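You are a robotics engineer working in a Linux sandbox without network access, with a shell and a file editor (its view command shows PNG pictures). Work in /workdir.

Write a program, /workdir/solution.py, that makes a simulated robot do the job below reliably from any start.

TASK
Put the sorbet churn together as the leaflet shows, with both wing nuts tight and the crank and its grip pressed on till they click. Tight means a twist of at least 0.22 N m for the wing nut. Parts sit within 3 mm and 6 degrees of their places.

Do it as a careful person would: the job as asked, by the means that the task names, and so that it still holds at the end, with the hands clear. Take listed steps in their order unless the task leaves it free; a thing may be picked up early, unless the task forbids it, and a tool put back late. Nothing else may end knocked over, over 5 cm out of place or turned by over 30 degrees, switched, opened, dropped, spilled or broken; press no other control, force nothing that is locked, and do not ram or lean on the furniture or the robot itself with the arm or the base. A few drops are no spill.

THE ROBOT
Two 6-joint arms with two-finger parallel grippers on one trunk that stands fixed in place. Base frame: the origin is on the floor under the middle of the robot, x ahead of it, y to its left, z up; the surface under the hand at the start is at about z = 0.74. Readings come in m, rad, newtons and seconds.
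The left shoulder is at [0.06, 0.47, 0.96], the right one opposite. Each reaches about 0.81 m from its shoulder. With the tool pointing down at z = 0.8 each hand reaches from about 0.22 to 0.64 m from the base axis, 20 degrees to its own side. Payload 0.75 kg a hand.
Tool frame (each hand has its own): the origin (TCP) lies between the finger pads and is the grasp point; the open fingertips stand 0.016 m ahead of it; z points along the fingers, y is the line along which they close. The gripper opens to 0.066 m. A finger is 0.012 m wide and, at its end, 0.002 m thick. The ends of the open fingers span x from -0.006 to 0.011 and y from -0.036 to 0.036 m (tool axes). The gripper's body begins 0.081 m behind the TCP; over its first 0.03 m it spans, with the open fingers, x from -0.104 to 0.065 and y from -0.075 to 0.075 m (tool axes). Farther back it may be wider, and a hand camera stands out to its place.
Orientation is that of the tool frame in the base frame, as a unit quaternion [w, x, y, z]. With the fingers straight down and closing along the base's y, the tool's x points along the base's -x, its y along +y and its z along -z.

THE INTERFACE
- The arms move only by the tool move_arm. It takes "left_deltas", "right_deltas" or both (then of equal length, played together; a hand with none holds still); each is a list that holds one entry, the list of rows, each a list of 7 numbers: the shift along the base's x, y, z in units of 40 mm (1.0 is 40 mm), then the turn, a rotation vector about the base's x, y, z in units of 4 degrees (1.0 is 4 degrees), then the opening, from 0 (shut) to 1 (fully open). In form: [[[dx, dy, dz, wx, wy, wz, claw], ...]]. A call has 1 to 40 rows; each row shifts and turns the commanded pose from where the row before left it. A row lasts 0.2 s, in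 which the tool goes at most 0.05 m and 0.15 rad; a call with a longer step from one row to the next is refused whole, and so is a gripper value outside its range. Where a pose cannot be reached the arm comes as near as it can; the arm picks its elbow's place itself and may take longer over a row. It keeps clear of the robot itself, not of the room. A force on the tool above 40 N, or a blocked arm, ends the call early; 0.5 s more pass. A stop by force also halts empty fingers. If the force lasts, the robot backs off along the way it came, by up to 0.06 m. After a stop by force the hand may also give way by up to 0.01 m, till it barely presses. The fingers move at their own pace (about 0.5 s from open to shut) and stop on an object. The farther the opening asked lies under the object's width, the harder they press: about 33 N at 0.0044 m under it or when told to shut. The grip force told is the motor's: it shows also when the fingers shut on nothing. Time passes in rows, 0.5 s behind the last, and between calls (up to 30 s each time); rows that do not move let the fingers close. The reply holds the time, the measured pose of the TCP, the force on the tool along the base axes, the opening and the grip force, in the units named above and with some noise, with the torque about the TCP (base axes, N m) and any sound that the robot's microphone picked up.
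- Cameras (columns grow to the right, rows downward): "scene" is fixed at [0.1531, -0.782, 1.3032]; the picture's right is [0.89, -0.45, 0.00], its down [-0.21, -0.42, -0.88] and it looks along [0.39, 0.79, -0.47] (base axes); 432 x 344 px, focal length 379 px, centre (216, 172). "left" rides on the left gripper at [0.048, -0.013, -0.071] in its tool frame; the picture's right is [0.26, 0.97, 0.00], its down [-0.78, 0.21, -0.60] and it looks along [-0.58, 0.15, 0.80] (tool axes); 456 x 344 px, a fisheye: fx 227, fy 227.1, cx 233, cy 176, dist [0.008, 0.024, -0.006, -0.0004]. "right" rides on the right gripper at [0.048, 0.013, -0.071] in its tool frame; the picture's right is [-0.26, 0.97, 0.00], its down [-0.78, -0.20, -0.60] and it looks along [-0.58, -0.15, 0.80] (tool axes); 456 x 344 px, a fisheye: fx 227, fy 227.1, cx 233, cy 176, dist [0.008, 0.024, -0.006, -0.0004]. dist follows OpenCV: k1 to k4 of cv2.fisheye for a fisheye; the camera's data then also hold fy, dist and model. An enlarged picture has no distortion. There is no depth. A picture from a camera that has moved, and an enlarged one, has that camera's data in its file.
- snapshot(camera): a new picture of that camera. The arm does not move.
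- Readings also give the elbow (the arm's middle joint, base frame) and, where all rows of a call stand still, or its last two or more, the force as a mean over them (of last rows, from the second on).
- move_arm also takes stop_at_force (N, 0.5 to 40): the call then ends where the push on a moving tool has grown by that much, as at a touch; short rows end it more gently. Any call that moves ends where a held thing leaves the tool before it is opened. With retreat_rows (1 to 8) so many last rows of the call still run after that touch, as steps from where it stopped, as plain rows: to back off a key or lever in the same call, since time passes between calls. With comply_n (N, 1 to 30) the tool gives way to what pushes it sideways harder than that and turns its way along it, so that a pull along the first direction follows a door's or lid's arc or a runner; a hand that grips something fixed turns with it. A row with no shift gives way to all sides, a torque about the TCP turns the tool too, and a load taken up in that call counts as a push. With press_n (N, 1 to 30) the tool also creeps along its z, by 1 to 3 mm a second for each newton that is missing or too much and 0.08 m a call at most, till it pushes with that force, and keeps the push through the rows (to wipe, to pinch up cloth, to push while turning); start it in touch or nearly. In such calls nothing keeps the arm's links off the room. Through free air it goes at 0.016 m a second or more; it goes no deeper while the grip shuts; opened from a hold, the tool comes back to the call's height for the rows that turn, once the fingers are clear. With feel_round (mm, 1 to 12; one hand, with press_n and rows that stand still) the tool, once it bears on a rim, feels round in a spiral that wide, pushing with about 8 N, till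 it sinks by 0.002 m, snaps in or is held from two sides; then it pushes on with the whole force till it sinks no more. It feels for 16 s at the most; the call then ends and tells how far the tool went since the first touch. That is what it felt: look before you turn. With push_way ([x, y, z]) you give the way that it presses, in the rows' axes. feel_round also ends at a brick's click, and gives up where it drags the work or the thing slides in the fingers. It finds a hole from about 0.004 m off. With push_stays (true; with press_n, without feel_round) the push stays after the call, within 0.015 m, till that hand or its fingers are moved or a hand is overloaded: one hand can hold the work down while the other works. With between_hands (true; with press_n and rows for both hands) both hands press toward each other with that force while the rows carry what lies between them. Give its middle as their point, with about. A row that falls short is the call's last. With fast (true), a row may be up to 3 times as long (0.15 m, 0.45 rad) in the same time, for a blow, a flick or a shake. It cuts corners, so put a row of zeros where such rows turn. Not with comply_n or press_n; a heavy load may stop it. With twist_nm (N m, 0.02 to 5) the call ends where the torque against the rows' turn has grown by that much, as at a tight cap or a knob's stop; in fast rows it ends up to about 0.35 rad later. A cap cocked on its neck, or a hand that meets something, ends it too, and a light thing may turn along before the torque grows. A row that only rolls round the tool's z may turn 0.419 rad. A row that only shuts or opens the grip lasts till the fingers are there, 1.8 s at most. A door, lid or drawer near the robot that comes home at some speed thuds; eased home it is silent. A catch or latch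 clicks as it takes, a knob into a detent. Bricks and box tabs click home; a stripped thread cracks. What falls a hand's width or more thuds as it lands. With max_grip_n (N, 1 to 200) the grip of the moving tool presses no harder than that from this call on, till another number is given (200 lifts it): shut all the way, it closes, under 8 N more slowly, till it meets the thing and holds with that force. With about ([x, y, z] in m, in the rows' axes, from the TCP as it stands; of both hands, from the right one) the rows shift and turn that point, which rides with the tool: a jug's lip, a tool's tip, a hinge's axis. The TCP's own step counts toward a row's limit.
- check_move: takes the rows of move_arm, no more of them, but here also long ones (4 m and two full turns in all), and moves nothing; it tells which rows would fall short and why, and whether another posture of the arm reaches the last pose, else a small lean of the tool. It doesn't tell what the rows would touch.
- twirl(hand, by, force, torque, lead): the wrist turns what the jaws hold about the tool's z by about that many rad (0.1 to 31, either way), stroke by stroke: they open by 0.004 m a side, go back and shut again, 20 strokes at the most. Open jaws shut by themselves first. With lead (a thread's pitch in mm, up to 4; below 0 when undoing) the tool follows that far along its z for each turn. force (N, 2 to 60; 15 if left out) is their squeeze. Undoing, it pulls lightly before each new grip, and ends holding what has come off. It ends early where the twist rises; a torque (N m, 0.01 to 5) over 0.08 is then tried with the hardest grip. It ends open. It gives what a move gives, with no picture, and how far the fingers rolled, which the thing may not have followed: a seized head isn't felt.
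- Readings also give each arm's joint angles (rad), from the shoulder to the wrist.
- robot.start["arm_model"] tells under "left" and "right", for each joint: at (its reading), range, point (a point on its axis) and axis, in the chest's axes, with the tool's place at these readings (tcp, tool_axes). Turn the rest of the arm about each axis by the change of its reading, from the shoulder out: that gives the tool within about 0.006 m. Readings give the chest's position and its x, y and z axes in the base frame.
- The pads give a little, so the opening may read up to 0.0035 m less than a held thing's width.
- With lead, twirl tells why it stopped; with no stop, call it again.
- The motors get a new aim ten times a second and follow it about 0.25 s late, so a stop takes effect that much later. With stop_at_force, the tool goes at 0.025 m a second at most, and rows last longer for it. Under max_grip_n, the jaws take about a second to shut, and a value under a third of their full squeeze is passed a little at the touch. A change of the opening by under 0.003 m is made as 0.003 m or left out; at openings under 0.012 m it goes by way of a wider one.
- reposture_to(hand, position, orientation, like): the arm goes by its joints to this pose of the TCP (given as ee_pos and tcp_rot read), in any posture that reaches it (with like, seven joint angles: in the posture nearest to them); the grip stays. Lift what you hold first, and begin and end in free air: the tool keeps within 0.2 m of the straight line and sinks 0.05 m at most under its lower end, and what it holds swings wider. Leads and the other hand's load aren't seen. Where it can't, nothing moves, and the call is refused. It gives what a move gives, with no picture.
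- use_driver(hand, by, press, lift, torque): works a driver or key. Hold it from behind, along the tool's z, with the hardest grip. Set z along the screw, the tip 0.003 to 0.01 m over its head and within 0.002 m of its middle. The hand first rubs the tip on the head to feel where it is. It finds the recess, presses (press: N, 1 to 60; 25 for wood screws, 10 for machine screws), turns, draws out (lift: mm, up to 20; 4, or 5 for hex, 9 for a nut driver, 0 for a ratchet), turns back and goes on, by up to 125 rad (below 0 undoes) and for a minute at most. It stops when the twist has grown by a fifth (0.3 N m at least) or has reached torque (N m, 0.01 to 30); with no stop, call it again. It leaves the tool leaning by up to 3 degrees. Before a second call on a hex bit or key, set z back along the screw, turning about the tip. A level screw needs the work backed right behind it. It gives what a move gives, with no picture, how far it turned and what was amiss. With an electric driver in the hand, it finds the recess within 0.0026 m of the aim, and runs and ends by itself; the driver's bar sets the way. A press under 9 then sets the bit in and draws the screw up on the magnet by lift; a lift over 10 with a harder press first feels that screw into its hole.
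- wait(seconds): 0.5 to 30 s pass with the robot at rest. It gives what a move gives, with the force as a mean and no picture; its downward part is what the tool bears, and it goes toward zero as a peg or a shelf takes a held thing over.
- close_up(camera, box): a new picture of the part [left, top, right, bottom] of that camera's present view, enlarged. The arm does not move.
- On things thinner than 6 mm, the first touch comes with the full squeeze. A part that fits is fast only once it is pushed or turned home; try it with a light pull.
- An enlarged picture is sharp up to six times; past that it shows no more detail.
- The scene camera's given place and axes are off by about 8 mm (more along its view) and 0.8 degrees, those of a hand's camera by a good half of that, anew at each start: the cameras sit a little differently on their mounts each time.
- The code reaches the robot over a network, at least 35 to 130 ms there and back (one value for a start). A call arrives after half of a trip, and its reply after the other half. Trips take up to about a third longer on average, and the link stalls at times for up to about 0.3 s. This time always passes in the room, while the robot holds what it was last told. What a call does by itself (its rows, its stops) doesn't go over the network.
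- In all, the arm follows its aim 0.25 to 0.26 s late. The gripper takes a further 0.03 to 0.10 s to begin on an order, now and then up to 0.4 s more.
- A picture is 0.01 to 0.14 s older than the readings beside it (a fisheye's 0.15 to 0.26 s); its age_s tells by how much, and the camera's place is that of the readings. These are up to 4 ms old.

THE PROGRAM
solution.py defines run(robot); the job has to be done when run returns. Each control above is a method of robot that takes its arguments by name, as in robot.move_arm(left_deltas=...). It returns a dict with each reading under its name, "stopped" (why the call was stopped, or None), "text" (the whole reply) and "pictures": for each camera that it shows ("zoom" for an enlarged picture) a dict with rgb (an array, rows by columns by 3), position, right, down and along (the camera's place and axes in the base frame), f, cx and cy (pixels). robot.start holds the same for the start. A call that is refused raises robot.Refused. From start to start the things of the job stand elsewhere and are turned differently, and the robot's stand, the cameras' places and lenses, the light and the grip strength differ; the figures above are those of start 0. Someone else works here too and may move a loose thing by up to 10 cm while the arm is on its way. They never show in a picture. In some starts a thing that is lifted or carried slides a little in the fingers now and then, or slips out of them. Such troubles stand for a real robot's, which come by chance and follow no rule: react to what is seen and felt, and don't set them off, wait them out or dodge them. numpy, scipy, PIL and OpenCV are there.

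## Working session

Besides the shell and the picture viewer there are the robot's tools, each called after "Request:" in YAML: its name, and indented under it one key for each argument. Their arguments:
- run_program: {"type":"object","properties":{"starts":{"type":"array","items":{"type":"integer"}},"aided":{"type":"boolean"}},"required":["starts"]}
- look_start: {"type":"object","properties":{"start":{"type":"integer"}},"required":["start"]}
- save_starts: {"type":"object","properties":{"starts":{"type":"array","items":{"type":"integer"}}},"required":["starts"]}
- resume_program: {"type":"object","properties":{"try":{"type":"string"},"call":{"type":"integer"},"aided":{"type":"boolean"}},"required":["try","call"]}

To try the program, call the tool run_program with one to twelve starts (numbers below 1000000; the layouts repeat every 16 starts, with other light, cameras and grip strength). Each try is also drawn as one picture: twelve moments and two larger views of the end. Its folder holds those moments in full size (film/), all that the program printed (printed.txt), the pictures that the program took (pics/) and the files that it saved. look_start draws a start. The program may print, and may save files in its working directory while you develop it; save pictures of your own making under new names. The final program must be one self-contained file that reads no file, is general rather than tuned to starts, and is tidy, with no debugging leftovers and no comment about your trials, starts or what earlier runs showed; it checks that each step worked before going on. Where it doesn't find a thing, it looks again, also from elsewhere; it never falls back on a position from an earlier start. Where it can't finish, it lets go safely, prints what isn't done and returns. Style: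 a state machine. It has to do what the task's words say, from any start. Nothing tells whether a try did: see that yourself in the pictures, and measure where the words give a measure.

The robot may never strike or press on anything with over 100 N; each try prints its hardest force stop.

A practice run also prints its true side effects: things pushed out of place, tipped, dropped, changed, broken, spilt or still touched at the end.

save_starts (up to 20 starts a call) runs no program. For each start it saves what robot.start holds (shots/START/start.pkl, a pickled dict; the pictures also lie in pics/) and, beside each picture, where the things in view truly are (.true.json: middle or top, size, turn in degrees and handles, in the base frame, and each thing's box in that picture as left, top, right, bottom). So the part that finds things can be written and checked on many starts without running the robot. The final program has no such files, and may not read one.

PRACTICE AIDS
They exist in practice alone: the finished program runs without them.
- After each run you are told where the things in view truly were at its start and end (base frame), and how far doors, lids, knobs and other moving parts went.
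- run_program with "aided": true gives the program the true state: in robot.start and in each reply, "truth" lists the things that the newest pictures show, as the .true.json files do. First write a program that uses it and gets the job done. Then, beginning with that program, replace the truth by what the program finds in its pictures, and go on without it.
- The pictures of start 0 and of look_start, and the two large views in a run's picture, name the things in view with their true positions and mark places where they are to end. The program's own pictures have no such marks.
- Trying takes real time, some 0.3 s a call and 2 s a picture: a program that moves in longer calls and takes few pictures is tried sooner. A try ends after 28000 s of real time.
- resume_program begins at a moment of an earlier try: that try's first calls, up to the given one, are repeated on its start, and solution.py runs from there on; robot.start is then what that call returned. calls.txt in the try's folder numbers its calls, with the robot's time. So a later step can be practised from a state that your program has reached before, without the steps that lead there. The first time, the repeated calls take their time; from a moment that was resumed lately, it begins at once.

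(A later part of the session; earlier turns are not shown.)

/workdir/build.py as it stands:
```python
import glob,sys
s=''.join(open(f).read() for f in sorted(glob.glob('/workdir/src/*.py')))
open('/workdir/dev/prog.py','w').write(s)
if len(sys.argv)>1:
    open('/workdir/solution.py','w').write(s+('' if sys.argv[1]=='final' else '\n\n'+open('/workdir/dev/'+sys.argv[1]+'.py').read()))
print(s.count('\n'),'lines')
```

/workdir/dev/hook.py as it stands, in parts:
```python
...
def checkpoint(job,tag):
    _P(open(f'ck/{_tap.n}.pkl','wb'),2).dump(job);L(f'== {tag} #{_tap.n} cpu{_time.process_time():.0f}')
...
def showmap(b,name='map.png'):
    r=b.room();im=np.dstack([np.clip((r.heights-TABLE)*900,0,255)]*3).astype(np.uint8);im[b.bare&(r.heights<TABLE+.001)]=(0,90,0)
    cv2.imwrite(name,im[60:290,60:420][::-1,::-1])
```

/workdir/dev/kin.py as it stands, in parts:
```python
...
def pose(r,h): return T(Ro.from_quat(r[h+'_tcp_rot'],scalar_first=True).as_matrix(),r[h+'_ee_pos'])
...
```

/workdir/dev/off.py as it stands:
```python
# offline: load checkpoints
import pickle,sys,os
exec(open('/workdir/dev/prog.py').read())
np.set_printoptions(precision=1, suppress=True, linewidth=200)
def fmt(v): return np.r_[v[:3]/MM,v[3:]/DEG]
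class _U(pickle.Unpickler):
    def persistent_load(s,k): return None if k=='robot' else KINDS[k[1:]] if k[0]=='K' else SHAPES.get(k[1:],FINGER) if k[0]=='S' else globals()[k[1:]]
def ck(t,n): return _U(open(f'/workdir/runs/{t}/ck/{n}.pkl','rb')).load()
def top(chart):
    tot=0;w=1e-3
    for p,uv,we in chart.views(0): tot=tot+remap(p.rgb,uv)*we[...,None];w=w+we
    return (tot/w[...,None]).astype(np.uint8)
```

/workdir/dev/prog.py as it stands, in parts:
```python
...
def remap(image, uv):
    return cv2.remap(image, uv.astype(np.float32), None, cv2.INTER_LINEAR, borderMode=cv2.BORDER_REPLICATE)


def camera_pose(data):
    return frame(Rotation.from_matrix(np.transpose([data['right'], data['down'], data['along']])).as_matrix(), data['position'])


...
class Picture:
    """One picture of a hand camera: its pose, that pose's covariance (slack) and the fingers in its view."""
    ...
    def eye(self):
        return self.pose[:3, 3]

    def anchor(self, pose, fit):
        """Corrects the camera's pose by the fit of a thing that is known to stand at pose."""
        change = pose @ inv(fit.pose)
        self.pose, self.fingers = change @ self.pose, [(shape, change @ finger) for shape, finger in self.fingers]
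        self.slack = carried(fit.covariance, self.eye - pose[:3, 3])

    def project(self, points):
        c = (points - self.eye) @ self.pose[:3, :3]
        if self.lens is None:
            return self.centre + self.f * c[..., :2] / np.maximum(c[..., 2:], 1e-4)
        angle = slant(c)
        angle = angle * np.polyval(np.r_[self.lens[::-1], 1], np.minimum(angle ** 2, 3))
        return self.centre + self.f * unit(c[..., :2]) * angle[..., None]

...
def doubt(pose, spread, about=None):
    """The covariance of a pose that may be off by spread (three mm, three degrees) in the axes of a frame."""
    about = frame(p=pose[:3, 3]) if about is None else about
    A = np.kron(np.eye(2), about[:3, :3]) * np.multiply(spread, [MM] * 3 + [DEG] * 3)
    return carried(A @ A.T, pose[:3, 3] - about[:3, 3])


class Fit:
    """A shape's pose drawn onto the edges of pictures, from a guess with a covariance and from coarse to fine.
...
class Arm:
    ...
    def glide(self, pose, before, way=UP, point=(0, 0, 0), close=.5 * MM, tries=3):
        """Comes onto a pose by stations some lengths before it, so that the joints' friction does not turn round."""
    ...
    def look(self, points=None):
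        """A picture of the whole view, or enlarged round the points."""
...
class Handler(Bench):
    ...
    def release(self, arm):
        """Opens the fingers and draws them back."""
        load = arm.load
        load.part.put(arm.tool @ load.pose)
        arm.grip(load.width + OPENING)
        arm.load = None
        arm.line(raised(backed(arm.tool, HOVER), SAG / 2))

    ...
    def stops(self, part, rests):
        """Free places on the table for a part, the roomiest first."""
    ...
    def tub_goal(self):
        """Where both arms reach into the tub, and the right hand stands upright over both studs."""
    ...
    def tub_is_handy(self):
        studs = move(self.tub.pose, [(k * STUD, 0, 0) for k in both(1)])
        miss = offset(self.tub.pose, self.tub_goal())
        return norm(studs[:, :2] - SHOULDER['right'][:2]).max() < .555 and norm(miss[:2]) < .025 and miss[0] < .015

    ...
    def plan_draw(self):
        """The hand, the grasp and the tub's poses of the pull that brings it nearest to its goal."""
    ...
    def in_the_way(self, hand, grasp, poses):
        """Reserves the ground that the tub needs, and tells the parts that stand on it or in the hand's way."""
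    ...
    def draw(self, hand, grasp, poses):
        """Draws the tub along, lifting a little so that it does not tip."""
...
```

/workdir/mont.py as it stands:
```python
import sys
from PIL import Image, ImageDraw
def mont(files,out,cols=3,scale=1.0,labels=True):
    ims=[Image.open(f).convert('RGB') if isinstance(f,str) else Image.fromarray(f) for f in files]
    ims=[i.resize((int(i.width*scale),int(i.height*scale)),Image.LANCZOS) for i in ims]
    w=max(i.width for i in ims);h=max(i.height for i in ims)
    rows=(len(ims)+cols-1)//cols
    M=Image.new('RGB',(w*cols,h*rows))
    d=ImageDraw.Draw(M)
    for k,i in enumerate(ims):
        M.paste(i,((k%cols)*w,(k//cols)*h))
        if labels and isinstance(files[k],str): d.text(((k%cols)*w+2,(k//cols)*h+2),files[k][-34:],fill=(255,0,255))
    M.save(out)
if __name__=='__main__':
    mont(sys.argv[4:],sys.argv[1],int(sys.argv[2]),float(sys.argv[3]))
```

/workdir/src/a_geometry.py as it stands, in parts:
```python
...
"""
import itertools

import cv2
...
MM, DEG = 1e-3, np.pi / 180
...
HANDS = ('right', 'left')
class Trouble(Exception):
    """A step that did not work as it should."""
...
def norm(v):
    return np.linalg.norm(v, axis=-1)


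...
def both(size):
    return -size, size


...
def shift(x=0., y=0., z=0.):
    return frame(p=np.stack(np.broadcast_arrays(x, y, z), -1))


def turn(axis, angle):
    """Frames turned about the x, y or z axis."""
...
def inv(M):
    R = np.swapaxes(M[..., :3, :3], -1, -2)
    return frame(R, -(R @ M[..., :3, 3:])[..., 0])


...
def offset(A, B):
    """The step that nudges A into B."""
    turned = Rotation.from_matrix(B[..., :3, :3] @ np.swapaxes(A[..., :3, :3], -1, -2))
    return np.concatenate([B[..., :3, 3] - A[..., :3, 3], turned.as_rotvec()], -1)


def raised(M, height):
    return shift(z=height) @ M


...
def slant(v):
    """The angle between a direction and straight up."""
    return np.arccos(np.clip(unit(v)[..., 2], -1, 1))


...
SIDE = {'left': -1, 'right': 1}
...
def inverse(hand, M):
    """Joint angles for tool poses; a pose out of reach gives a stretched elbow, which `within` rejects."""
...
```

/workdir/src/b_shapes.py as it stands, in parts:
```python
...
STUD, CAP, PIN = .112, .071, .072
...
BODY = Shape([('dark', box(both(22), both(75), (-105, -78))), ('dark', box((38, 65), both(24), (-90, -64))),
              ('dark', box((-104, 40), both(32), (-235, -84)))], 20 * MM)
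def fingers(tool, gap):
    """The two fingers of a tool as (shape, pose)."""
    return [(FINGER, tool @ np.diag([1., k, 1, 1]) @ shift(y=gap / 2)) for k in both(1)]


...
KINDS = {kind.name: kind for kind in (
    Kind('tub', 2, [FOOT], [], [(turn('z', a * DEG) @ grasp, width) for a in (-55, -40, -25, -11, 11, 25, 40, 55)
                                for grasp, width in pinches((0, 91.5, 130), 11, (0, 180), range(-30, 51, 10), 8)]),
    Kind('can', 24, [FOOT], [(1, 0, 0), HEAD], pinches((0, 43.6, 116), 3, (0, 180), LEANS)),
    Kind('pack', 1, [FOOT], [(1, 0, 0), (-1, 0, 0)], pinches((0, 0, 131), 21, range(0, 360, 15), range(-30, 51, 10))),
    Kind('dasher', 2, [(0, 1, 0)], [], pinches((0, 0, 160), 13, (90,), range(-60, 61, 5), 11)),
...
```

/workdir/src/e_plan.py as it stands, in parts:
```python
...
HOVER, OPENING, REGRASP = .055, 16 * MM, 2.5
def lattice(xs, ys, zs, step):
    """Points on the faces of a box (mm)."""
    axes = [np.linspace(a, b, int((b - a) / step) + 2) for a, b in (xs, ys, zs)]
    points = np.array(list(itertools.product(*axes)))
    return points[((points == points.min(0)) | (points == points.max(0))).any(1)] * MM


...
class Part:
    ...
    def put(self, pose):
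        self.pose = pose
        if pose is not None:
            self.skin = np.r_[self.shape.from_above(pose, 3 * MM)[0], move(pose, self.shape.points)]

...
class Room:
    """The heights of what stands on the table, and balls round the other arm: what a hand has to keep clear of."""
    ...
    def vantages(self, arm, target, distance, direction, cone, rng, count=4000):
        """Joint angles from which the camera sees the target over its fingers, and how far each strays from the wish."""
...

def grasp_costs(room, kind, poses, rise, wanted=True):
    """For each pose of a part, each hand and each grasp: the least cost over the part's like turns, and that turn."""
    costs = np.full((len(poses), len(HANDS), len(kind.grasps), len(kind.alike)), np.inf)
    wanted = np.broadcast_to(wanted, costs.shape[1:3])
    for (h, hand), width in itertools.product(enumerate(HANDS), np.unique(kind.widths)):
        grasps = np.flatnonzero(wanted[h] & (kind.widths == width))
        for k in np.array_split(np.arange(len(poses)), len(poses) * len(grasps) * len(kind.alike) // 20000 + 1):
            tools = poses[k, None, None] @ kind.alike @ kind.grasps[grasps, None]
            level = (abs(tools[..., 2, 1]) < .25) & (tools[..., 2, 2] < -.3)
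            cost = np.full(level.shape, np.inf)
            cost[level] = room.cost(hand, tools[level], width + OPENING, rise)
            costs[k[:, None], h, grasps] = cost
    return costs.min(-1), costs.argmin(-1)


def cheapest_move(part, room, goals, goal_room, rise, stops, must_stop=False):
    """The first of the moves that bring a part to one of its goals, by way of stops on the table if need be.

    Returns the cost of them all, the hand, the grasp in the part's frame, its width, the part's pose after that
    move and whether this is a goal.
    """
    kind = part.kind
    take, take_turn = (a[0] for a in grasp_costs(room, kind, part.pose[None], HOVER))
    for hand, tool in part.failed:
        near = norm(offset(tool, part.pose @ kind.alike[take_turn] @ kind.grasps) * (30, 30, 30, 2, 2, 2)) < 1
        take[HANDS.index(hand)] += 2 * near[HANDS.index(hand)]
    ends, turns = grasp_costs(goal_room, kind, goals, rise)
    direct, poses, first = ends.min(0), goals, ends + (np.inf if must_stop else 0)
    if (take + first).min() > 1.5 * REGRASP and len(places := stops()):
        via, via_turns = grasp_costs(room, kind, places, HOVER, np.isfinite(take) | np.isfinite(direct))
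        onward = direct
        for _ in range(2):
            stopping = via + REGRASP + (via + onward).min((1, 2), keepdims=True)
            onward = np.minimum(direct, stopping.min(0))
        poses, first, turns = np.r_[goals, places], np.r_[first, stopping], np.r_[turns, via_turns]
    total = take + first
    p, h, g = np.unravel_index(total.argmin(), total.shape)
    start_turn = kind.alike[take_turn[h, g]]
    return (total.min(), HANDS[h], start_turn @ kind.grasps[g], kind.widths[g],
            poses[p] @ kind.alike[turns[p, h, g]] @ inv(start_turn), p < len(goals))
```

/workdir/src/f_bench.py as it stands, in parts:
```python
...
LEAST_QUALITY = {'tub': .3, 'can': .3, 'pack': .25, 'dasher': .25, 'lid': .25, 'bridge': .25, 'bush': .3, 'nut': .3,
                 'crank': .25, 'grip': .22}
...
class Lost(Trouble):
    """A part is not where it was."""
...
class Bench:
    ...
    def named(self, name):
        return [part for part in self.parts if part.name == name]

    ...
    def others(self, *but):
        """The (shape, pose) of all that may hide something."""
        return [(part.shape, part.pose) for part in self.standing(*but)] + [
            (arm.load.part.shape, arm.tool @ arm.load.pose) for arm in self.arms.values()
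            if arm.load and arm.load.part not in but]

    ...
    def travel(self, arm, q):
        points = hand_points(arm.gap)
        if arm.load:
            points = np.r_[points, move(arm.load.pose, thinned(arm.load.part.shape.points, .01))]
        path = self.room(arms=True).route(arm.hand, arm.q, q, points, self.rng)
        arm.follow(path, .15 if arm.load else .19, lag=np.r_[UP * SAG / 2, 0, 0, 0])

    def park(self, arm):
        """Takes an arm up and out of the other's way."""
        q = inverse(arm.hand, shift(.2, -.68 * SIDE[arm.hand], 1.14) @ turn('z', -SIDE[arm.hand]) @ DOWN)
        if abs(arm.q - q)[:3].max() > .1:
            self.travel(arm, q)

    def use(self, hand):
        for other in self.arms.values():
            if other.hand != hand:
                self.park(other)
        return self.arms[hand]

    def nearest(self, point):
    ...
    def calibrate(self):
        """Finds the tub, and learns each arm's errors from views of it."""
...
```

```bash
cd /workdir && python3 - <<'EOF'
def sub(f,a,b,n=1):
    s=open(f).read(); assert a in s,(f,a); open(f,'w').write(s.replace(a,b,n))
f='src/e_plan.py'
sub(f,"def cheapest_move(part, room, goals, goal_room, rise, stops, must_stop=False):","def cheapest_move(part, goals, rise, stops, rooms, must_stop):")
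sub(f,'''    Returns the cost of them all, the hand, the grasp in the part's frame, its width, the part's pose after that
    move and whether this is a goal.
    """
    kind = part.kind
''','''    The three rooms are those round the part, round the stops and round the goals.
    """
    kind, (room, stop_room, goal_room) = part.kind, rooms
''')
sub(f,"grasp_costs(room, kind, places, HOVER,","grasp_costs(stop_room, kind, places, HOVER,")
sub(f,'''    return (total.min(), HANDS[h], start_turn @ kind.grasps[g], kind.widths[g],
            poses[p] @ kind.alike[turns[p, h, g]] @ inv(start_turn), p < len(goals))''',
'''    return Move(total.min(), part, HANDS[h], start_turn @ kind.grasps[g], kind.widths[g],
                poses[p] @ kind.alike[turns[p, h, g]] @ inv(start_turn), p < len(goals))''')
sub(f,"def grasp_costs(","""Move = collections.namedtuple('Move', 'cost part hand grasp width pose is_goal')


def grasp_costs(""")
sub('src/a_geometry.py','import itertools\n','import collections\nimport itertools\n')
f='src/f_bench.py'
sub(f,'''    def use(self, hand):
        for other in self.arms.values():
            if other.hand != hand:
                self.park(other)
        return self.arms[hand]
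''','''    def other(self, arm):
        return self.arms[HANDS[1 - HANDS.index(arm.hand)]]

    def use(self, hand, point=None):
        """An arm, with the other out of its way: parked, unless it is far from the point where this one works."""
        other = self.other(self.arms[hand])
        if point is None or norm((other.tool[:3, 3] - point)[:2]) < .3 or SIDE[hand] * (point[1] - other.tool[1, 3]) > 0:
            self.park(other)
        return self.arms[hand]
''')
EOF
cat > src/h_churn.py <<'EOF'


# ---------------------------------------------------------------------------------------------------- assembly

Seat = collections.namedtuple('Seat', 'on z rise catch guide')
# For each part: what it sits on and how high (mm), the height from which it is let down, the height at which it
# first meets something, and the thing by which it is lined up.
SEATS = {'can': Seat('tub', 12, 150, 16, 'tub'), 'pack': Seat('tub', 12, 150, 16, 'tub'),
         'dasher': Seat('can', 4, 150, 14, 'tub'), 'lid': Seat('can', 120, 96, 82, 'dasher'),
         'bridge': Seat('tub', 170, 58, 28, 'tub'), 'bush': Seat('bridge', 2, 56, 42, 'dasher'),
         'nut': Seat('tub', 197, 18, 1, 'tub'), 'crank': Seat('dasher', 180, 34, 18, 'dasher'),
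         'grip': Seat('crank', 9, 42, 27, 'crank')}
RELATIVE = (2, 2, 2, .3, .3, .5)


class Churn(Handler):
    """Fits the parts into the tub. The idle hand's camera watches from the side."""

    def __init__(self, robot):
        super().__init__(robot)
        self.posts = {}

    def base(self, name, tub):
        """The pose of the part of that name in the churn: as measured, or as it is to be in a tub at that pose."""
        if name == 'tub':
            return tub
        part, seat = self.named(name)[0], SEATS[name]
        return part.pose if part.fitted else raised(self.base(seat.on, tub), seat.z * MM)

    def seats(self, name, tub):
        """The free places for a part in the churn."""
        below = self.base(SEATS[name].on, tub)
        axis = below @ shift(z=SEATS[name].z * MM)
        spins = turn('z', np.arange(0, 2 * np.pi / len(KINDS[name].alike) - .01, 15 * DEG))
        if name == 'pack':
            places = axis @ turn('z', np.arange(45, 360, 90) * DEG) @ shift(CAP)
        elif name == 'nut':
            places = np.concatenate([axis @ shift(k * STUD) @ spins for k in both(1)])
        elif name == 'crank':
            places = axis @ turn('z', np.arange(4) * np.pi / 2)
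        elif name == 'bridge':
            places = axis[None]
        else:
            places = axis @ shift(PIN * (name == 'grip')) @ spins
        taken = [part.pose for part in self.named(name) if part.fitted]
        return np.array([place for place in places if all(norm((place - other)[:2, 3]) > .04 for other in taken)])

    def plan(self, part, early=False):
        """The next move of a part; an early one only takes it out of the tub's way."""
        room = stop_room = goal_room = self.room(part)
        tub = self.tub.pose
        if early:
            tub = self.tub_goal()
            ghost = move(tub @ inv(self.tub.pose), self.tub.skin)
            stop_room, goal_room = Room(room.heights, [ghost]), Room(self.ground, [ghost])
        rests = part.kind.usual + [np.eye(4)] * (part.name == 'grip')
        return cheapest_move(part, self.seats(part.name, tub), SEATS[part.name].rise * MM, lambda: self.stops(part, rests),
                             (room, stop_room, goal_room), early)

    def watch(self, arm):
        """Takes the idle arm to where its camera sees the churn from the side."""
        tub, q = self.posts.get(arm.hand, (None, None))
        if tub is None or norm((tub - self.tub.pose)[:3, 3]) > .02:
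            target, side = move(self.tub.pose, (0, 0, .18)), np.array([-.2, -SIDE[arm.hand], .7])
            tall = Room(self.room().heights, [move(self.tub.pose, lattice(both(130), both(130), (290, 300), 4))])
            q, stray = tall.vantages(arm, target, .42, side, .15, self.rng)
            q = q[(stray + .3 * norm(q[:, 3:] - (0, 1, 0))).argmin()]
            self.posts[arm.hand] = self.tub.pose, q
        if abs(arm.q - q).max() > .06:
            self.travel(arm, q)

    def gauge(self, part, guess, covariance, guide):
        """Fits a part in both cameras' pictures, each tied to the guide's place by what it shows of the guide."""
        points = move(guess, part.shape.points)
        near = move(guide.pose, guide.shape.points)
        near = near[norm(near - points.mean(0)) < max(2.5 * part.shape.radius, .08)]
        pictures = []
        for arm in self.arms.values():
            picture, other = arm.look(np.r_[points, near]), self.other(arm)
            picture.fingers += fingers(other.tool, other.gap) + [(BODY, other.tool)]
            fit = Fit(guide.shape, guide.pose, doubt(guide.pose, RELATIVE, guess), [picture],
                      self.others(guide, part) + [(part.shape, guess)])
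            if fit.quality > LEAST_QUALITY[guide.name]:
                picture.anchor(guide.pose, fit)
                pictures.append(picture)
        if not pictures:
            raise Lost(guide)
        return Fit(part.shape, guess, covariance, pictures, self.others(part))

    def gauge_load(self, arm):
        load = arm.load
        guess = arm.tool @ load.pose
        fit = self.gauge(load.part, guess, doubt(guess, (2, 2, 2, 2, 3, 3), arm.tool), self.named(SEATS[load.part.name].guide)[0])
        if fit.quality < LEAST_QUALITY[load.part.name]:
            raise Trouble(f'the {load.part.name} does not sit in the fingers as it should')
        load.pose = inv(arm.tool) @ fit.pose

    def let_down(self, arm, goal, heights, **options):
        """Brings the held part to the last of some heights over its goal."""
        tool = goal @ inv(arm.load.pose)
        arm.glide(raised(tool, heights[-1] * MM), (np.array(heights) - heights[-1]) * MM, point=arm.load.pose[:3, 3], **options)

    def height(self, arm, goal):
        """How far the held part is over its goal."""
        return (arm.tool @ arm.load.pose - goal)[2, 3]

    def insert(self, arm, goal):
        part = arm.load.part
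        seat = SEATS[part.name]
        self.watch(self.other(arm))
        self.travel(arm, inverse(arm.hand, raised(goal @ inv(arm.load.pose), seat.rise * MM)))
        self.gauge_load(arm)
        self.let_down(arm, goal, (seat.rise - 5, seat.rise - 9, seat.rise - 11))
        if seat.catch < seat.rise - 30:
            self.let_down(arm, goal, (100, 60, 35, seat.catch + 6))
        self.gauge_load(arm)
        self.let_down(arm, goal, (seat.catch + 1,))
        self.let_down(arm, goal, (-5,), tries=0)

    def check(self, part):
        """Measures a part where it has been let go, and tells how far it is from its nearest seat."""
        fit = self.gauge(part, part.pose, doubt(part.pose, (2, 2, 2, 2, 2, 3)), self.tub)
        if fit.quality < LEAST_QUALITY[part.name]:
            raise Lost(part)
        part.put(fit.pose)
        seats = (self.seats(part.name, self.tub.pose)[:, None] @ part.kind.alike).reshape(-1, 4, 4)
        return min((offset(seat, part.pose) for seat in seats), key=lambda miss: norm(miss * (1, 1, 1, .05, .05, .05)))
EOF
cat > src/i_job.py <<'EOF'


# --------------------------------------------------------------------------------------------------------- job

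ORDER = ('can', 'pack', 'dasher', 'lid', 'bridge', 'bush', 'nut', 'crank', 'grip')


class Job:
    """The state machine. Each state is a method that returns the name of the next one."""

    def __init__(self, robot):
        self.churn, self.state, self.move = Churn(robot), 'survey', None

    def step(self):
        self.state = getattr(self, self.state)()

    def survey(self):
        self.churn.survey(self.churn.calibrate())
        return 'choose'

    def choose(self):
        churn = self.churn
        if not any(part.fitted for part in churn.parts) and not churn.tub_is_handy():
            return 'draw_tub'
        churn.reserved = np.zeros((0, 3))
        for name in ORDER:
            moves = [churn.plan(part) for part in churn.named(name) if not part.fitted]
            if moves:
                return self.begin(moves)
        return None

    def begin(self, moves):
        self.move = min(moves, key=lambda move: move.cost)
        if self.move.cost == np.inf:
            raise Trouble(f'no hand can move the {self.move.part.name}')
        return 'pick'

    def draw_tub(self):
        plan = self.churn.plan_draw()
        parts = self.churn.in_the_way(*plan)
        if parts:
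            return self.begin([self.churn.plan(part, early=True) for part in parts])
        self.churn.draw(*plan)
        return 'choose'

    def pick(self):
        move = self.move
        self.churn.pick(self.churn.use(move.hand, move.part.middle), move.part, move.grasp, move.width)
        return 'insert' if move.is_goal else 'set_down'

    def set_down(self):
        self.churn.set_down(self.churn.use(self.move.hand, self.move.pose[:3, 3]), self.move.pose)
        return 'choose'

    def insert(self):
        self.churn.insert(self.churn.arms[self.move.hand], self.move.pose)
        return 'let_go'

    def let_go(self):
        arm = self.churn.arms[self.move.hand]
        print('height', self.churn.height(arm, self.move.pose) / MM)
        self.churn.release(arm)
        print('miss', self.churn.check(self.move.part) / ([MM] * 3 + [DEG] * 3))
        self.move.part.fitted = True
        return 'choose'


def run(robot):
    job = Job(robot)
    while job.state:
        job.step()
EOF
cat > dev/e2.py <<'EOF'
exec(open('/workdir/dev/hook.py').read())
def run(robot):
    robot,job=begin(robot)
    job=job or Job(robot)
    cfg={};exec(open('/workdir/dev/cfg.py').read(),globals(),cfg)
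    b=job.churn
    while job.state:
        m=job.move
        checkpoint(job,job.state+(f' {m.part.name} {m.hand} cost{m.cost:.1f} lean{slant(-(m.part.pose@m.grasp)[:3,2])/DEG:.0f}/{slant(-(m.pose@m.grasp)[:3,2])/DEG:.0f} {m.part.pose[:2,3]/MM}->{m.pose[:2,3]/MM}' if job.state=='pick' else ''))
        if cfg['stop'](job): break
        job.step()
    showmap(b)
EOF
cat > dev/cfg.py <<'EOF'
def stop(job): return job.state=='choose' and job.churn.named('can')[0].fitted
EOF
python3 build.py e2
```

```text
1629 lines
```

Request:
run_program:
  starts: [0]
  aided: true

```text
start 0: the program crashed; ended at 394 s after 277 calls; force stops 0; side effects: none; picture: runs/011_start0/film.png
truly, at the start (base frame, m): churn tub middle [0.607, 0.059, 0.839], turned -90.0 degrees; churn can middle [0.417, -0.118, 0.804], turned -3.0 degrees; cold pack middle [0.686, -0.181, 0.814], turned 107.0 degrees; cold pack middle [0.411, 0.018, 0.814], turned -108.0 degrees; cold pack middle [0.439, -0.211, 0.814], turned 5.0 degrees; cold pack middle [0.42, 0.164, 0.814], turned -138.0 degrees; dasher middle [0.588, 0.401, 0.747], turned -90.0 degrees; can lid middle [0.563, -0.135, 0.755], turned -84.0 degrees; churn bridge middle [0.532, 0.281, 0.749], turned -178.0 degrees; brass bush middle [0.583, -0.392, 0.751], turned -132.0 degrees; wing nut middle [0.672, -0.357, 0.751], turned -75.0 degrees; wing nut middle [0.379, -0.322, 0.751], turned 75.0 degrees; crank middle [0.584, -0.261, 0.751], turned -126.0 degrees; crank grip middle [0.472, -0.304, 0.754], turned -129.0 degrees
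truly, at the end (base frame, m): churn tub middle [0.415, -0.089, 0.839], turned -44.0 degrees; churn can middle [0.465, -0.309, 0.816], turned -28.0 degrees; cold pack middle [0.686, -0.181, 0.814], turned 107.0 degrees; cold pack middle [0.634, -0.312, 0.814], turned -120.0 degrees; cold pack middle [0.524, -0.419, 0.814], turned -29.0 degrees; cold pack middle [0.42, 0.164, 0.814], turned -138.0 degrees; dasher middle [0.588, 0.401, 0.747], turned -90.0 degrees; can lid middle [0.4, -0.421, 0.755], turned -8.0 degrees; churn bridge middle [0.532, 0.281, 0.749], turned -178.0 degrees; brass bush middle [0.583, -0.392, 0.751], turned -132.0 degrees; wing nut middle [0.672, -0.357, 0.751], turned -75.0 degrees; wing nut middle [0.379, -0.322, 0.751], turned 75.0 degrees; crank middle [0.584, -0.261, 0.751], turned -126.0 degrees; crank grip middle [0.445, -0.263, 0.754], turned 137.0 degrees; folded blue t-shirt middle [0.531, -0.555, 0.771], turned -89.0 degrees; folded blue t-shirt middle [0.53, -0.563, 0.75], turned -91.0 degrees
Traceback (most recent call last):
  File "solution.py", line 1642, in run
    job.step()
    ~~~~~~~~^^
  File "solution.py", line 1573, in step
    self.state = getattr(self, self.state)()
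                 ~~~~~~~~~~~~~~~~~~~~~~~~~^^
  File "solution.py", line 1606, in pick
    self.churn.pick(self.churn.use(move.hand, move.part.middle), move.part, move.grasp, move.width)
    ~~~~~~~~~~~~~~~^^^^^^^^^^^^^^^^^^^^^^^^^^^^^^^^^^^^^^^^^^^^^^^^^^^^^^^^^^^^^^^^^^^^^^^^^^^^^^^^
  File "solution.py", line 1285, in pick
    self.take(arm, part, grasp, width)
    ~~~~~~~~~^^^^^^^^^^^^^^^^^^^^^^^^^
  File "solution.py", line 1272, in take
    self.sight(arm, part, (4, 4, 1.5, .5, .5, 5))
    ~~~~~~~~~~^^^^^^^^^^^^^^^^^^^^^^^^^^^^^^^^^^^
  File "solution.py", line 1265, in sight
    raise Lost(part)
<run_path>.Lost: the can is not where it was
```

```bash
cd /workdir && sed -n '/== choose/,$p' runs/011_start0/log.txt | grep -v '^#' | cut -c1-150
```

```text
== choose #125 cpu26
== draw_tub #125 cpu26
== pick can right cost2.5 lean0/0 [ 417.6 -120.5]->[ 474. -326.] #125 cpu28
  fit54 #128 can q0.65 n402 d[-0.1  1.   1.5  0.1 -0.   0.1] sd[0.2 0.2 0.2 0.1 0.1 5. ] at[ 417.5 -119.5  741.3]
  fit55 #137 can q0.66 n325 d[-0.4 -2.1  1.8 -0.1 -0.4  2.1] sd[0.3 0.2 0.2 0.1 0.1 1.6] at[ 410.3 -126.   788.7]
== set_down #137 cpu29
  fit56 #140 can q0.66 n326 d[-0.2 -0.4 -0.1 -0.2  0.1  0. ] sd[0.2 0.3 0.2 0.1 0.1 1.6] at[ 470.3 -323.9  802.7]
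  fit57 #147 can q0.31 n260 d[ 1.7 -1.2 -2.1 -0.1 -0.6 -0. ] sd[0.6 0.6 0.4 0.3 0.3 5. ] at[ 475.7 -327.2  737.9]
== choose #147 cpu29
== draw_tub #147 cpu29
== pick lid right cost3.2 lean15/15 [ 562.6 -136.6]->[ 402. -422.] #147 cpu31
  fit58 #150 lid q0.60 n414 d[ 0.5 -1.3  0.5 -0.1 -0.2 -0. ] sd[0.1 0.1 0.2 0.2 0.2 5. ] at[ 563.1 -138.   742.4]
  fit59 #160 lid q0.65 n399 d[ 0.5  0.5  0.4  0.4 -0.7  0. ] sd[0.1 0.1 0.1 0.2 0.2 2.9] at[ 558.3 -140.6  788.4]
== set_down #160 cpu31
  fit60 #163 lid q0.62 n400 d[-0.1 -0.2  0.  -0.1  0.1 -0. ] sd[0.1 0.1 0.1 0.2 0.2 2.9] at[ 398.9 -421.   805.2]
  fit61 #170 lid q0.64 n422 d[-3.6  0.5  2.3  0.4 -0.1 -0. ] sd[0.1 0.1 0.2 0.2 0.2 5. ] at[ 398.4 -421.5  742.3]
== choose #170 cpu32
== draw_tub #170 cpu32
== pick pack right cost4.2 lean0/0 [ 439.  -217.7]->[ 519.6 -426.2] #170 cpu33
  fit62 #173 pack q0.46 n284 d[-0.3 -1.1 -0.2 -0.4 -0.1  0.9] sd[0.5 0.2 0.4 0.1 0.2 0.2] at[ 438.7 -218.9  741.1]
  fit63 #181 pack q0.26 n253 d[ 2.5 -0.1  0.6 -0.4 -1.1 -0.6] sd[0.6 0.3 0.4 0.1 0.3 0.3] at[ 432.8 -223.3  788.4]
== set_down #181 cpu34
  fit64 #184 pack q0.31 n254 d[-0.8  0.3 -0.3  0.3  0.4 -1. ] sd[0.4 0.4 0.3 0.2 0.2 0.3] at[ 510.2 -424.1  797.4]
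  fit65 #191 pack q0.43 n295 d[-0.6  0.7  2.8 -0.3  0.  -1.3] sd[0.4 0.4 0.4 0.2 0.2 0.2] at[ 518.9 -425.6  742.8]
== choose #191 cpu34
== draw_tub #191 cpu34
== pick pack right cost4.9 lean20/20 [405.2  17.2]->[ 625.8 -311.6] #191 cpu35
  fit66 #194 pack q0.48 n349 d[-0.6 -0.5  1.4  0.5 -0.6  0.4] sd[0.1 0.2 0.3 0.1 0.1 0.1] at[404.6  16.7 741.6]
  fit67 #204 pack q0.39 n279 d[ 0.1  0.4 -1.9 -0.2  0.1 -0. ] sd[0.1 0.2 0.3 0.1 0.1 0.3] at[400.1  11.1 780.5]
== set_down #204 cpu35
  fit68 #207 pack q0.40 n276 d[-0.2 -0.2  0.7 -0.3 -0.4  0.1] sd[0.1 0.2 0.3 0.1 0.1 0.3] at[ 613.8 -314.1  778.2]
  fit69 #214 pack q0.44 n370 d[ 1.8  2.   3.   0.6 -0.2  1. ] sd[0.2 0.2 0.4 0.1 0.1 0.2] at[ 627.6 -309.6  743. ]
== choose #214 cpu36
== draw_tub #214 cpu36
  fit70 #218 tub q0.56 n252 d[ 0.7  1.   0.8  0.1 -0.2  0.3] sd[0.3 0.5 0.2 0.2 0.1 0.1] at[607.7  57.7 740.8]
  fit71 #236 tub q0.37 n706 d[-0.1  2.4 -0.7 -0.1 -0.3  3.5] sd[0.3 0.3 0.3 0.1 0.1 0.2] at[430.9 -95.7 739.3]
== choose #236 cpu38
== draw_tub #236 cpu38
  fit72 #240 tub q0.47 n313 d[ 0.6 -0.1  0.3  0.1 -0.5 -0.4] sd[0.4 0.4 0.3 0.2 0.2 0.2] at[431.5 -95.8 739.5]
  fit73 #255 tub q0.46 n566 d[-0.5 -0.5 -0.3 -0.  -0.1  0.6] sd[0.3 0.2 0.3 0.1 0.1 0.1] at[431.2 -72.9 739.7]
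== choose #255 cpu39
== draw_tub #255 cpu39
  fit74 #258 tub q0.46 n392 d[ 1.2 -2.   0.2 -0.  -0.4 -0.2] sd[0.3 0.3 0.2 0.2 0.1 0.1] at[432.4 -75.  739.9]
  fit75 #274 tub q0.52 n622 d[ 0.6 -0.4 -0.1  0.  -0.2 -0.7] sd[0.3 0.3 0.3 0.1 0.1 0.1] at[414.6 -91.  739.9]
== choose #274 cpu41
== pick can right cost0.0 lean1/0 [ 475.7 -327.2]->[414.5 -91. ] #274 cpu41
  fit76 #277 can q0.19 n218 d[ 0.3  0.8 -0.9  0.7 -0.6  0.8] sd[0.5 0.7 0.5 0.3 0.2 4.9] at[ 475.9 -326.4  737. ]
```

View /workdir/runs/011_start0/film.png

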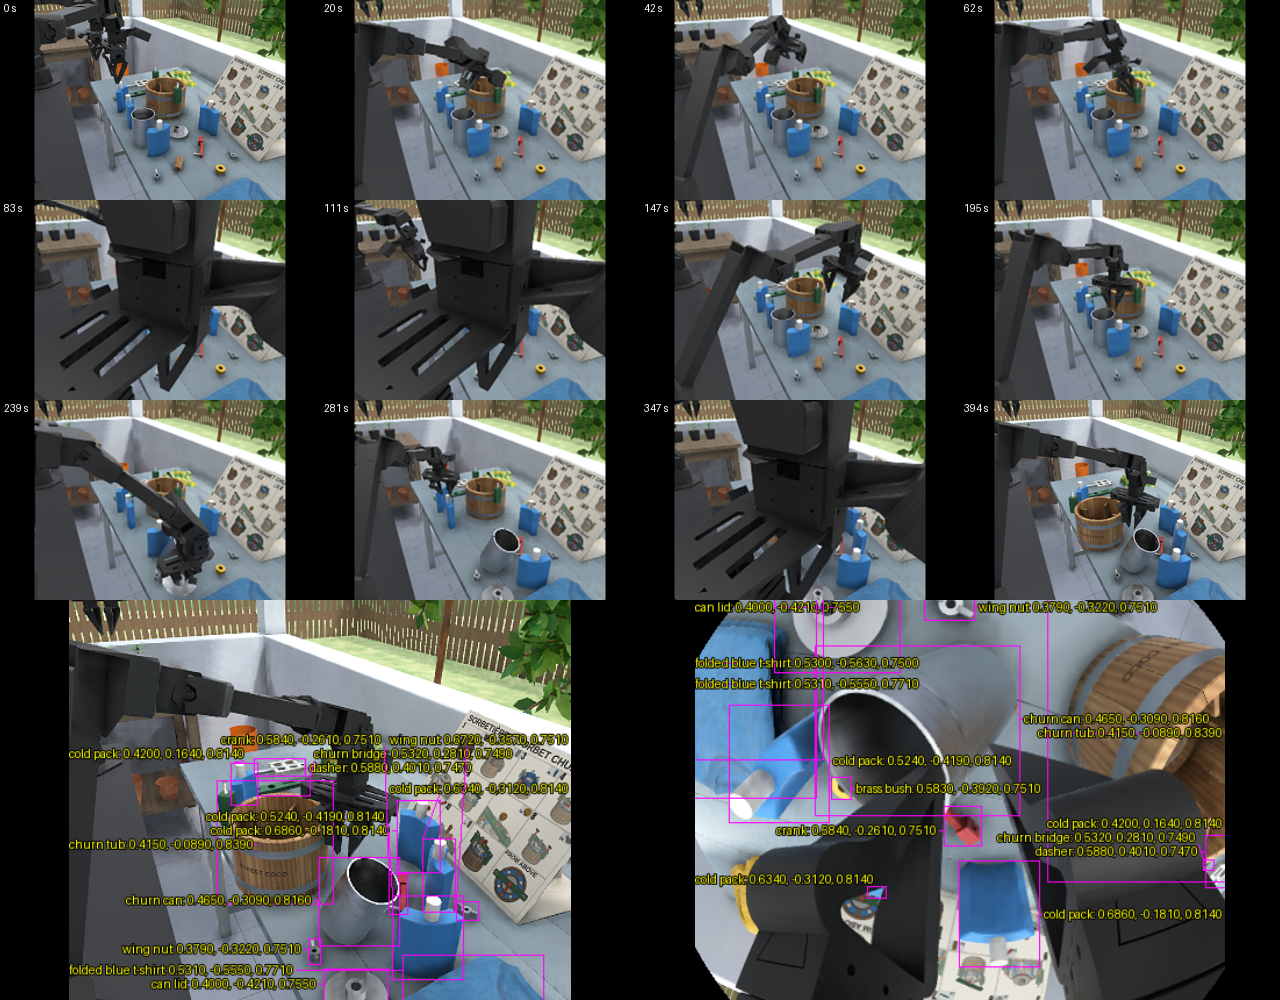

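```bash
cd /workdir && grep -n 'fit4[1-9]\|fit5[0-3]' runs/011_start0/log.txt | cut -c1-130; sed -n '/== pick can right cost2.5/,/== choose/p' runs/011_start0/log.txt | cut -c1-150; sed -n '/== draw_tub #214/,/== choose/p' runs/011_start0/log.txt | grep '^#' | cut -c1-150; ls runs/011_start0/fits/*grip*; python3 mont.py v/a.png 3 0.9 runs/011_start0/fits/*grip*.jpg runs/011_start0/fits/063*.jpg runs/011_start0/fits/057*.jpg
```

```text
73:  fit41 #102 crank q0.42 n328 d[ 2.2 -0.5 -0.1  0.   0.1 -1.9] sd[0.2 0.1 0.5 0.2 0.2 0.1] at[ 618.9 -245.4  752.9]
74:  fit42 #102 crank q0.18 n332 d[ 1.1  0.9  0.2 -0.  -0.   0.9] sd[0.2 0.1 0.6 0.2 0.2 0.2] at[ 604.9 -236.5  753.2]
75:  fit43 #102 crank q0.20 n348 d[ 3.2  0.8  0.5 -0.   0.   2.8] sd[0.2 0.2 0.6 0.2 0.2 0.2] at[ 617.4 -241.5  740.5]
76:  fit44 #102 crank q0.16 n344 d[-0.7 -0.  -0.1 -0.  -0.  -0.2] sd[0.3 0.2 0.7 0.2 0.2 0.3] at[ 602.  -264.9  752.9]
77:  fit45 #102 crank q0.17 n317 d[-2.3 -1.2 -0.  -0.   0.  -0.4] sd[0.3 0.2 0.7 0.2 0.2 0.3] at[ 581.5 -291.1  753. ]
78:  fit46 #102 crank q0.19 n322 d[-3.3  2.3  0.  -0.  -0.  -5.5] sd[0.4 0.3 0.7 0.2 0.2 0.3] at[ 566.3 -310.2  753. ]
80:  fit47 #105 grip q0.16 n370 d[ 0.1 -1.   0.6  0.  -0.  -4.2] sd[0.2 0.1 0.6 0.2 0.2 0.3] at[ 483.9 -286.7  751.9]
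82:  fit48 #108 grip q0.20 n378 d[ 3.3  1.3 -0.1 -0.   0.   4.9] sd[0.8 0.1 0.7 0.2 0.2 0.5] at[ 791.1 -230.5  751.1]
85:  fit49 #112 grip q0.00 n0 d[0. 0. 0. 0. 0. 0.] sd[ 8.   8.   0.7  0.2  0.2 10. ] at[773.2 123.4 751.3]
87:  fit50 #115 grip q0.00 n0 d[0. 0. 0. 0. 0. 0.] sd[ 8.   8.   0.7  0.2  0.2 10. ] at[771.8 152.3 751.3]
90:  fit51 #119 bush q0.57 n197 d[ 1.5  1.6  0.3  0.  -0.  -0. ] sd[ 0.1  0.1  0.6  0.2  0.2 10. ] at[ 581.5 -392.4  740.3]
92:  fit52 #122 nut q0.56 n199 d[-1.  -0.9  0.1 -0.  -0.1 -2.2] sd[0.3 0.1 0.6 0.2 0.2 0.3] at[ 671.  -358.9  740.1]
94:  fit53 #125 nut q0.67 n181 d[-0.3  0.6  0.1  0.1  0.1  3.3] sd[0.1 0.1 0.6 0.2 0.2 0.3] at[ 377.7 -323.4  740.1]
== pick can right cost2.5 lean0/0 [ 417.6 -120.5]->[ 474. -326.] #125 cpu28
#126 t195 move r  n13 d[ 74.7 160.6 -73.9] p[ 445.1 -153.3  918. ] F[-9.5, -7.8, 0.3] gap18.6  
  fit54 #128 can q0.65 n402 d[-0.1  1.   1.5  0.1 -0.   0.1] sd[0.2 0.2 0.2 0.1 0.1 5. ] at[ 417.5 -119.5  741.3]
#129 t197 move r  n2 d[  2.6   4.1 -27.6] p[ 449.8 -146.1  894.2] F[1.8, 1.5, 5.2] gap18.6  
#130 t198 move r  n2 d[ -1.8  -2.9 -21.8] p[ 447.4 -149.6  872.5] F[0.9, 0.5, 4.0] gap18.6  
#131 t199 move r  n1 d[ 0.6  0.6 -8.1] p[ 448.3 -149.1  864.6] F[0.6, 0.0, 4.5] gap18.6  
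#132 t199 move r  n1 d[-0.3  0.  -4.2] p[ 447.2 -148.8  859.6] F[1.7, 1.2, 4.4] gap18.6  
#133 t200 move r  n1 d[ 0.8 -0.3  0.8] p[ 447.4 -149.1  859.1] F[-4.8, -4.3, 2.1] gap18.6  
#134 t201 move r  n1 d[0. 0. 0.] p[ 447.5 -149.   858.6] F[-11.0, -8.2, 0.4] gap2.7  
#135 t203 move r  n7 d[ 0.2  0.3 66.1] p[ 445.5 -149.9  905.2] F[3.6, 2.2, -9.6] gap2.7  
  fit55 #137 can q0.66 n325 d[-0.4 -2.1  1.8 -0.1 -0.4  2.1] sd[0.3 0.2 0.2 0.1 0.1 1.6] at[ 410.3 -126.   788.7]
== set_down #137 cpu29
#138 t210 move r  n24 d[  37.4 -218.6   -6.6] p[ 485.  -365.1  920.6] F[0.9, -0.9, 2.9] gap2.7  
  fit56 #140 can q0.66 n326 d[-0.2 -0.4 -0.1 -0.2  0.1  0. ] sd[0.2 0.3 0.2 0.1 0.1 1.6] at[ 470.3 -323.9  802.7]
#141 t213 move r  n5 d[  2.7  -1.1 -37.3] p[ 488.5 -367.   886.4] F[0.9, 0.0, 7.2] gap2.7  
#142 t214 move r  n2 d[ -1.2   0.5 -21. ] p[ 492.  -374.1  873.8] F[2.4, -3.4, 17.5] gap4.8  
#143 t215 move r  n2 d[ -4.8   7.6 -19.4] p[ 492.6 -378.6  857.2] F[0.5, -7.5, 21.3] gap10.2  
#144 t216 move r  n1 d[0. 0. 0.] p[ 483.  -360.5  843.6] F[-0.2, 0.0, 3.5] gap18.9  
#145 t218 move r  n6 d[ 1.8 -0.1 60.6] p[ 479.9 -360.6  889.9] F[2.0, 0.5, -7.0] gap18.6  
  fit57 #147 can q0.31 n260 d[ 1.7 -1.2 -2.1 -0.1 -0.6 -0. ] sd[0.6 0.6 0.4 0.3 0.3 5. ] at[ 475.7 -327.2  737.9]
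== choose #147 cpu29
#215 t306 move r  n20 d[-411.4 -361.5  208.6] p[ 204.4 -683.4 1146.6] F[4.0, -5.8, 4.4] gap37.2  
#216 t312 move l  n27 d[ 325.8 -570.8 -231. ] p[517.3 116.5 913.1] F[-17.0, 8.6, 0.2] gap27.0  
#219 t314 move l  n2 d[ -0.8 -18.1 -22.1] p[519.1  97.7 896.6] F[2.7, -0.8, 4.2] gap27.0  
#220 t315 move l  n2 d[ -4.7 -10.9 -19.2] p[514.7  86.6 877.2] F[3.8, -1.6, 4.7] gap27.0  
#221 t316 move l  n1 d[-1.4 -4.9 -5.9] p[510.1  82.9 866. ] F[-16.6, 10.5, 2.1] gap27.0  
#222 t316 move l  n1 d[ 2.6 -3.7  2.2] p[513.5  80.5 867.5] F[-16.9, 9.6, 2.1] gap27.0  
#223 t317 move l  n1 d[-0.8 -1.3  0.7] p[513.3  80.1 867.6] F[-15.6, 10.1, 2.1] gap27.0  
#224 t318 move l  n1 d[-0.6 -0.9  0.6] p[513.8  77.5 868. ] F[9.4, -4.7, 1.5] gap27.0  
#225 t319 move l  n1 d[0. 0. 0.] p[512.7  77.2 868.1] F[-7.1, 4.9, 0.4] gap11.1  
#226 t320 move l  n1 d[ 0.  0. 18.] p[510.3  79.1 868.1] F[-4.5, 1.5, -11.2] gap10.8  
#227 t328 move l  n40 d[-134.5 -198.9    6.9] p[425.2 -93.2 872.7] F[19.9, -16.2, -5.5] gap10.8  
#228 t330 move l  n7 d[-32.8 -28.    1.2] p[ 377.5 -127.1  877.4] F[-8.2, 29.0, -3.0] gap10.8  
#229 t332 move l  n5 d[-34.3 -20.7  -0.2] p[ 348.5 -148.8  877.7] F[-1.4, 21.3, -3.5] gap11.1  
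#230 t333 move l  n1 d[ 35.4  24.9 -14.2] p[ 348.4 -148.6  877.4] F[6.6, -18.5, 3.4] gap10.8  
#231 t334 move l  n1 d[0. 0. 0.] p[ 347.2 -147.3  875.5] F[0.5, -1.8, 0.2] gap27.0  
#232 t336 move l  n6 d[-19.3  28.5  48.4] p[ 330.7 -118.3  912.7] F[8.1, -21.0, -3.7] gap27.0  
#233 t339 move l  n13 d[ 45.2 109.   95.5] p[ 374.1  -11.9 1008.2] F[2.4, -3.6, -5.4] gap27.0  
runs/011_start0/fits/047_grip.jpg
runs/011_start0/fits/048_grip.jpg
runs/011_start0/fits/049_grip.jpg
runs/011_start0/fits/050_grip.jpg
```

View /workdir/v/a.png

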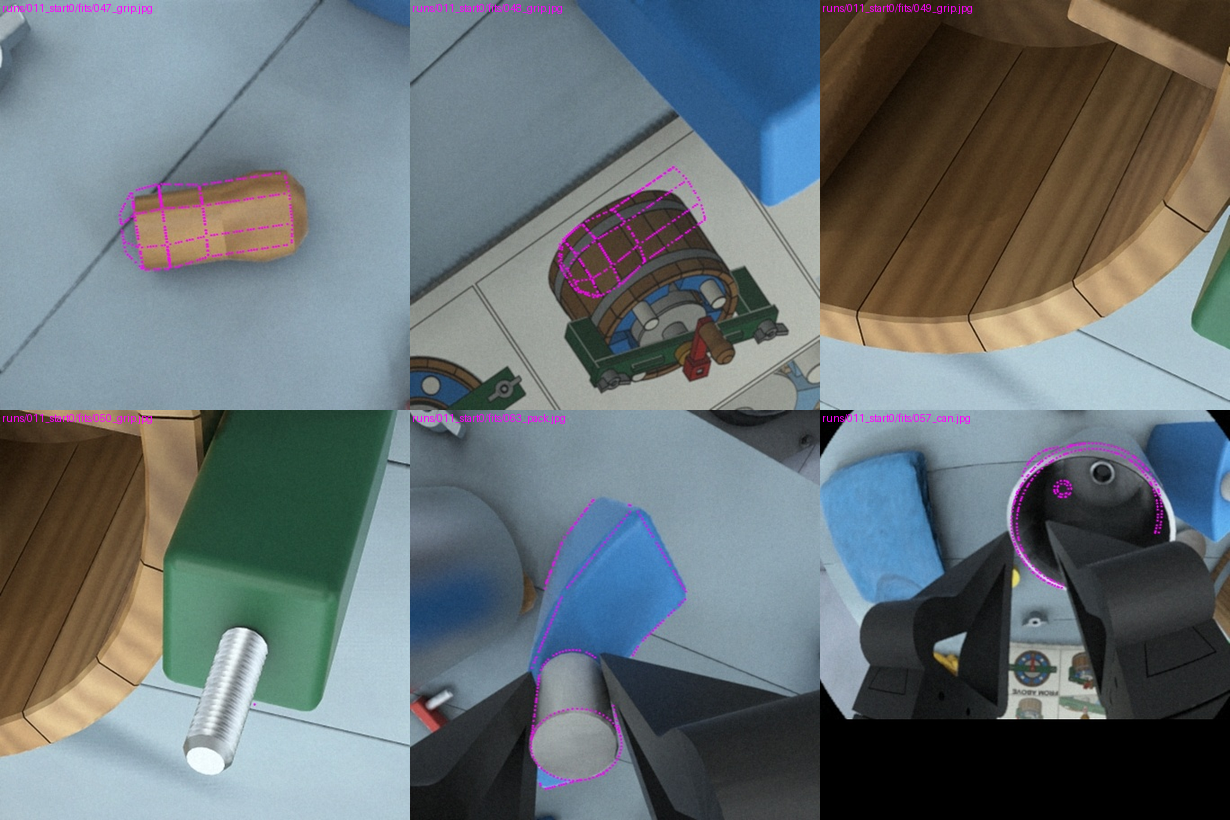

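```bash
cd /workdir && cat > dev/t22.py <<'EOF'
exec(open('/workdir/dev/off.py').read())
import json,glob
from PIL import Image
def load(f):
    d=json.load(open(f[:-4]+'.json'));d['rgb']=np.array(Image.open(f).convert('RGB'))
    return d
fs=sorted(glob.glob('/workdir/runs/011_start0/pics/*.png'))
n=0
for a,b in zip(fs,fs[1:]):
    if 'zoom' in b and 'zoom' not in a and int(b[-12:-9])-int(os.path.basename(a)[:3])==1:
        A,B=load(a),load(b)
        if n==0: print({k:v for k,v in B.items() if k!='rgb'})
        pa,pb=Picture(A,1),Picture(B,1);pa.pose,pb.pose=camera_pose(A),camera_pose(B)
        uv=np.moveaxis(np.indices(pb.size[::-1]),0,-1)[...,::-1]
        rays=np.concatenate([(uv-pb.centre)/pb.f,np.ones(uv.shape[:2]+(1,))],-1)@pb.pose[:3,:3].T+pb.eye
        w=remap(pa.rgb,pa.project(rays)).mean(2).astype(np.float32);z=cv2.GaussianBlur(pb.rgb.mean(2).astype(np.float32),(0,0),1.5)
        W=np.eye(2,3,dtype=np.float32);cc,W=cv2.findTransformECC(z,w,W,cv2.MOTION_AFFINE)
        c=np.r_[pb.size/2,1];print(os.path.basename(a),round(pb.f/pa.f,2),((W@c-c[:2])*pa.f/pb.f).round(2).tolist(),(np.diag(W)[:2]).round(4).tolist(),round(cc,3));n+=1
        if n>11:break
EOF
python3 dev/t22.py
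```

```text
{'position': [0.3243, -0.134, 1.1869], 'right': [0.0965, 0.9153, 0.3908], 'down': [0.6828, -0.3466, 0.6432], 'along': [0.7242, 0.2049, -0.6585], 'f': 569.0, 'cx': 101.5, 'cy': 394.6, 'age_s': 0.174}
005_right.png 2.51 [-0.0, -0.07] [1.000499963760376, 0.9994999766349792] 0.988
010_right.png 1.6 [-0.18, -0.16] [1.000499963760376, 0.9991999864578247] 0.964
014_right.png 1.6 [-0.21, -0.18] [0.9994000196456909, 0.9986000061035156] 0.96
019_right.png 1.54 [-0.05, -0.11] [0.9998000264167786, 0.9991000294685364] 0.979
024_right.png 1.62 [-0.03, -0.08] [1.000100016593933, 0.9998999834060669] 0.991
029_right.png 1.49 [-0.34, 0.04] [0.9994000196456909, 0.9986000061035156] 0.977
034_right.png 1.45 [-0.17, -0.15] [1.0008000135421753, 0.9994999766349792] 0.971
070_left.png 1.74 [-0.14, -0.09] [0.9990000128746033, 0.9988999962806702] 0.983
074_left.png 1.65 [-0.13, -0.07] [1.0, 0.998199999332428] 0.981
080_left.png 1.55 [-0.15, -0.21] [0.9995999932289124, 0.9991000294685364] 0.986
085_left.png 1.41 [-0.16, -0.11] [1.0002000331878662, 0.9991999864578247] 0.992
089_left.png 1.65 [-0.16, -0.08] [1.0003000497817993, 0.9994999766349792] 0.993
```

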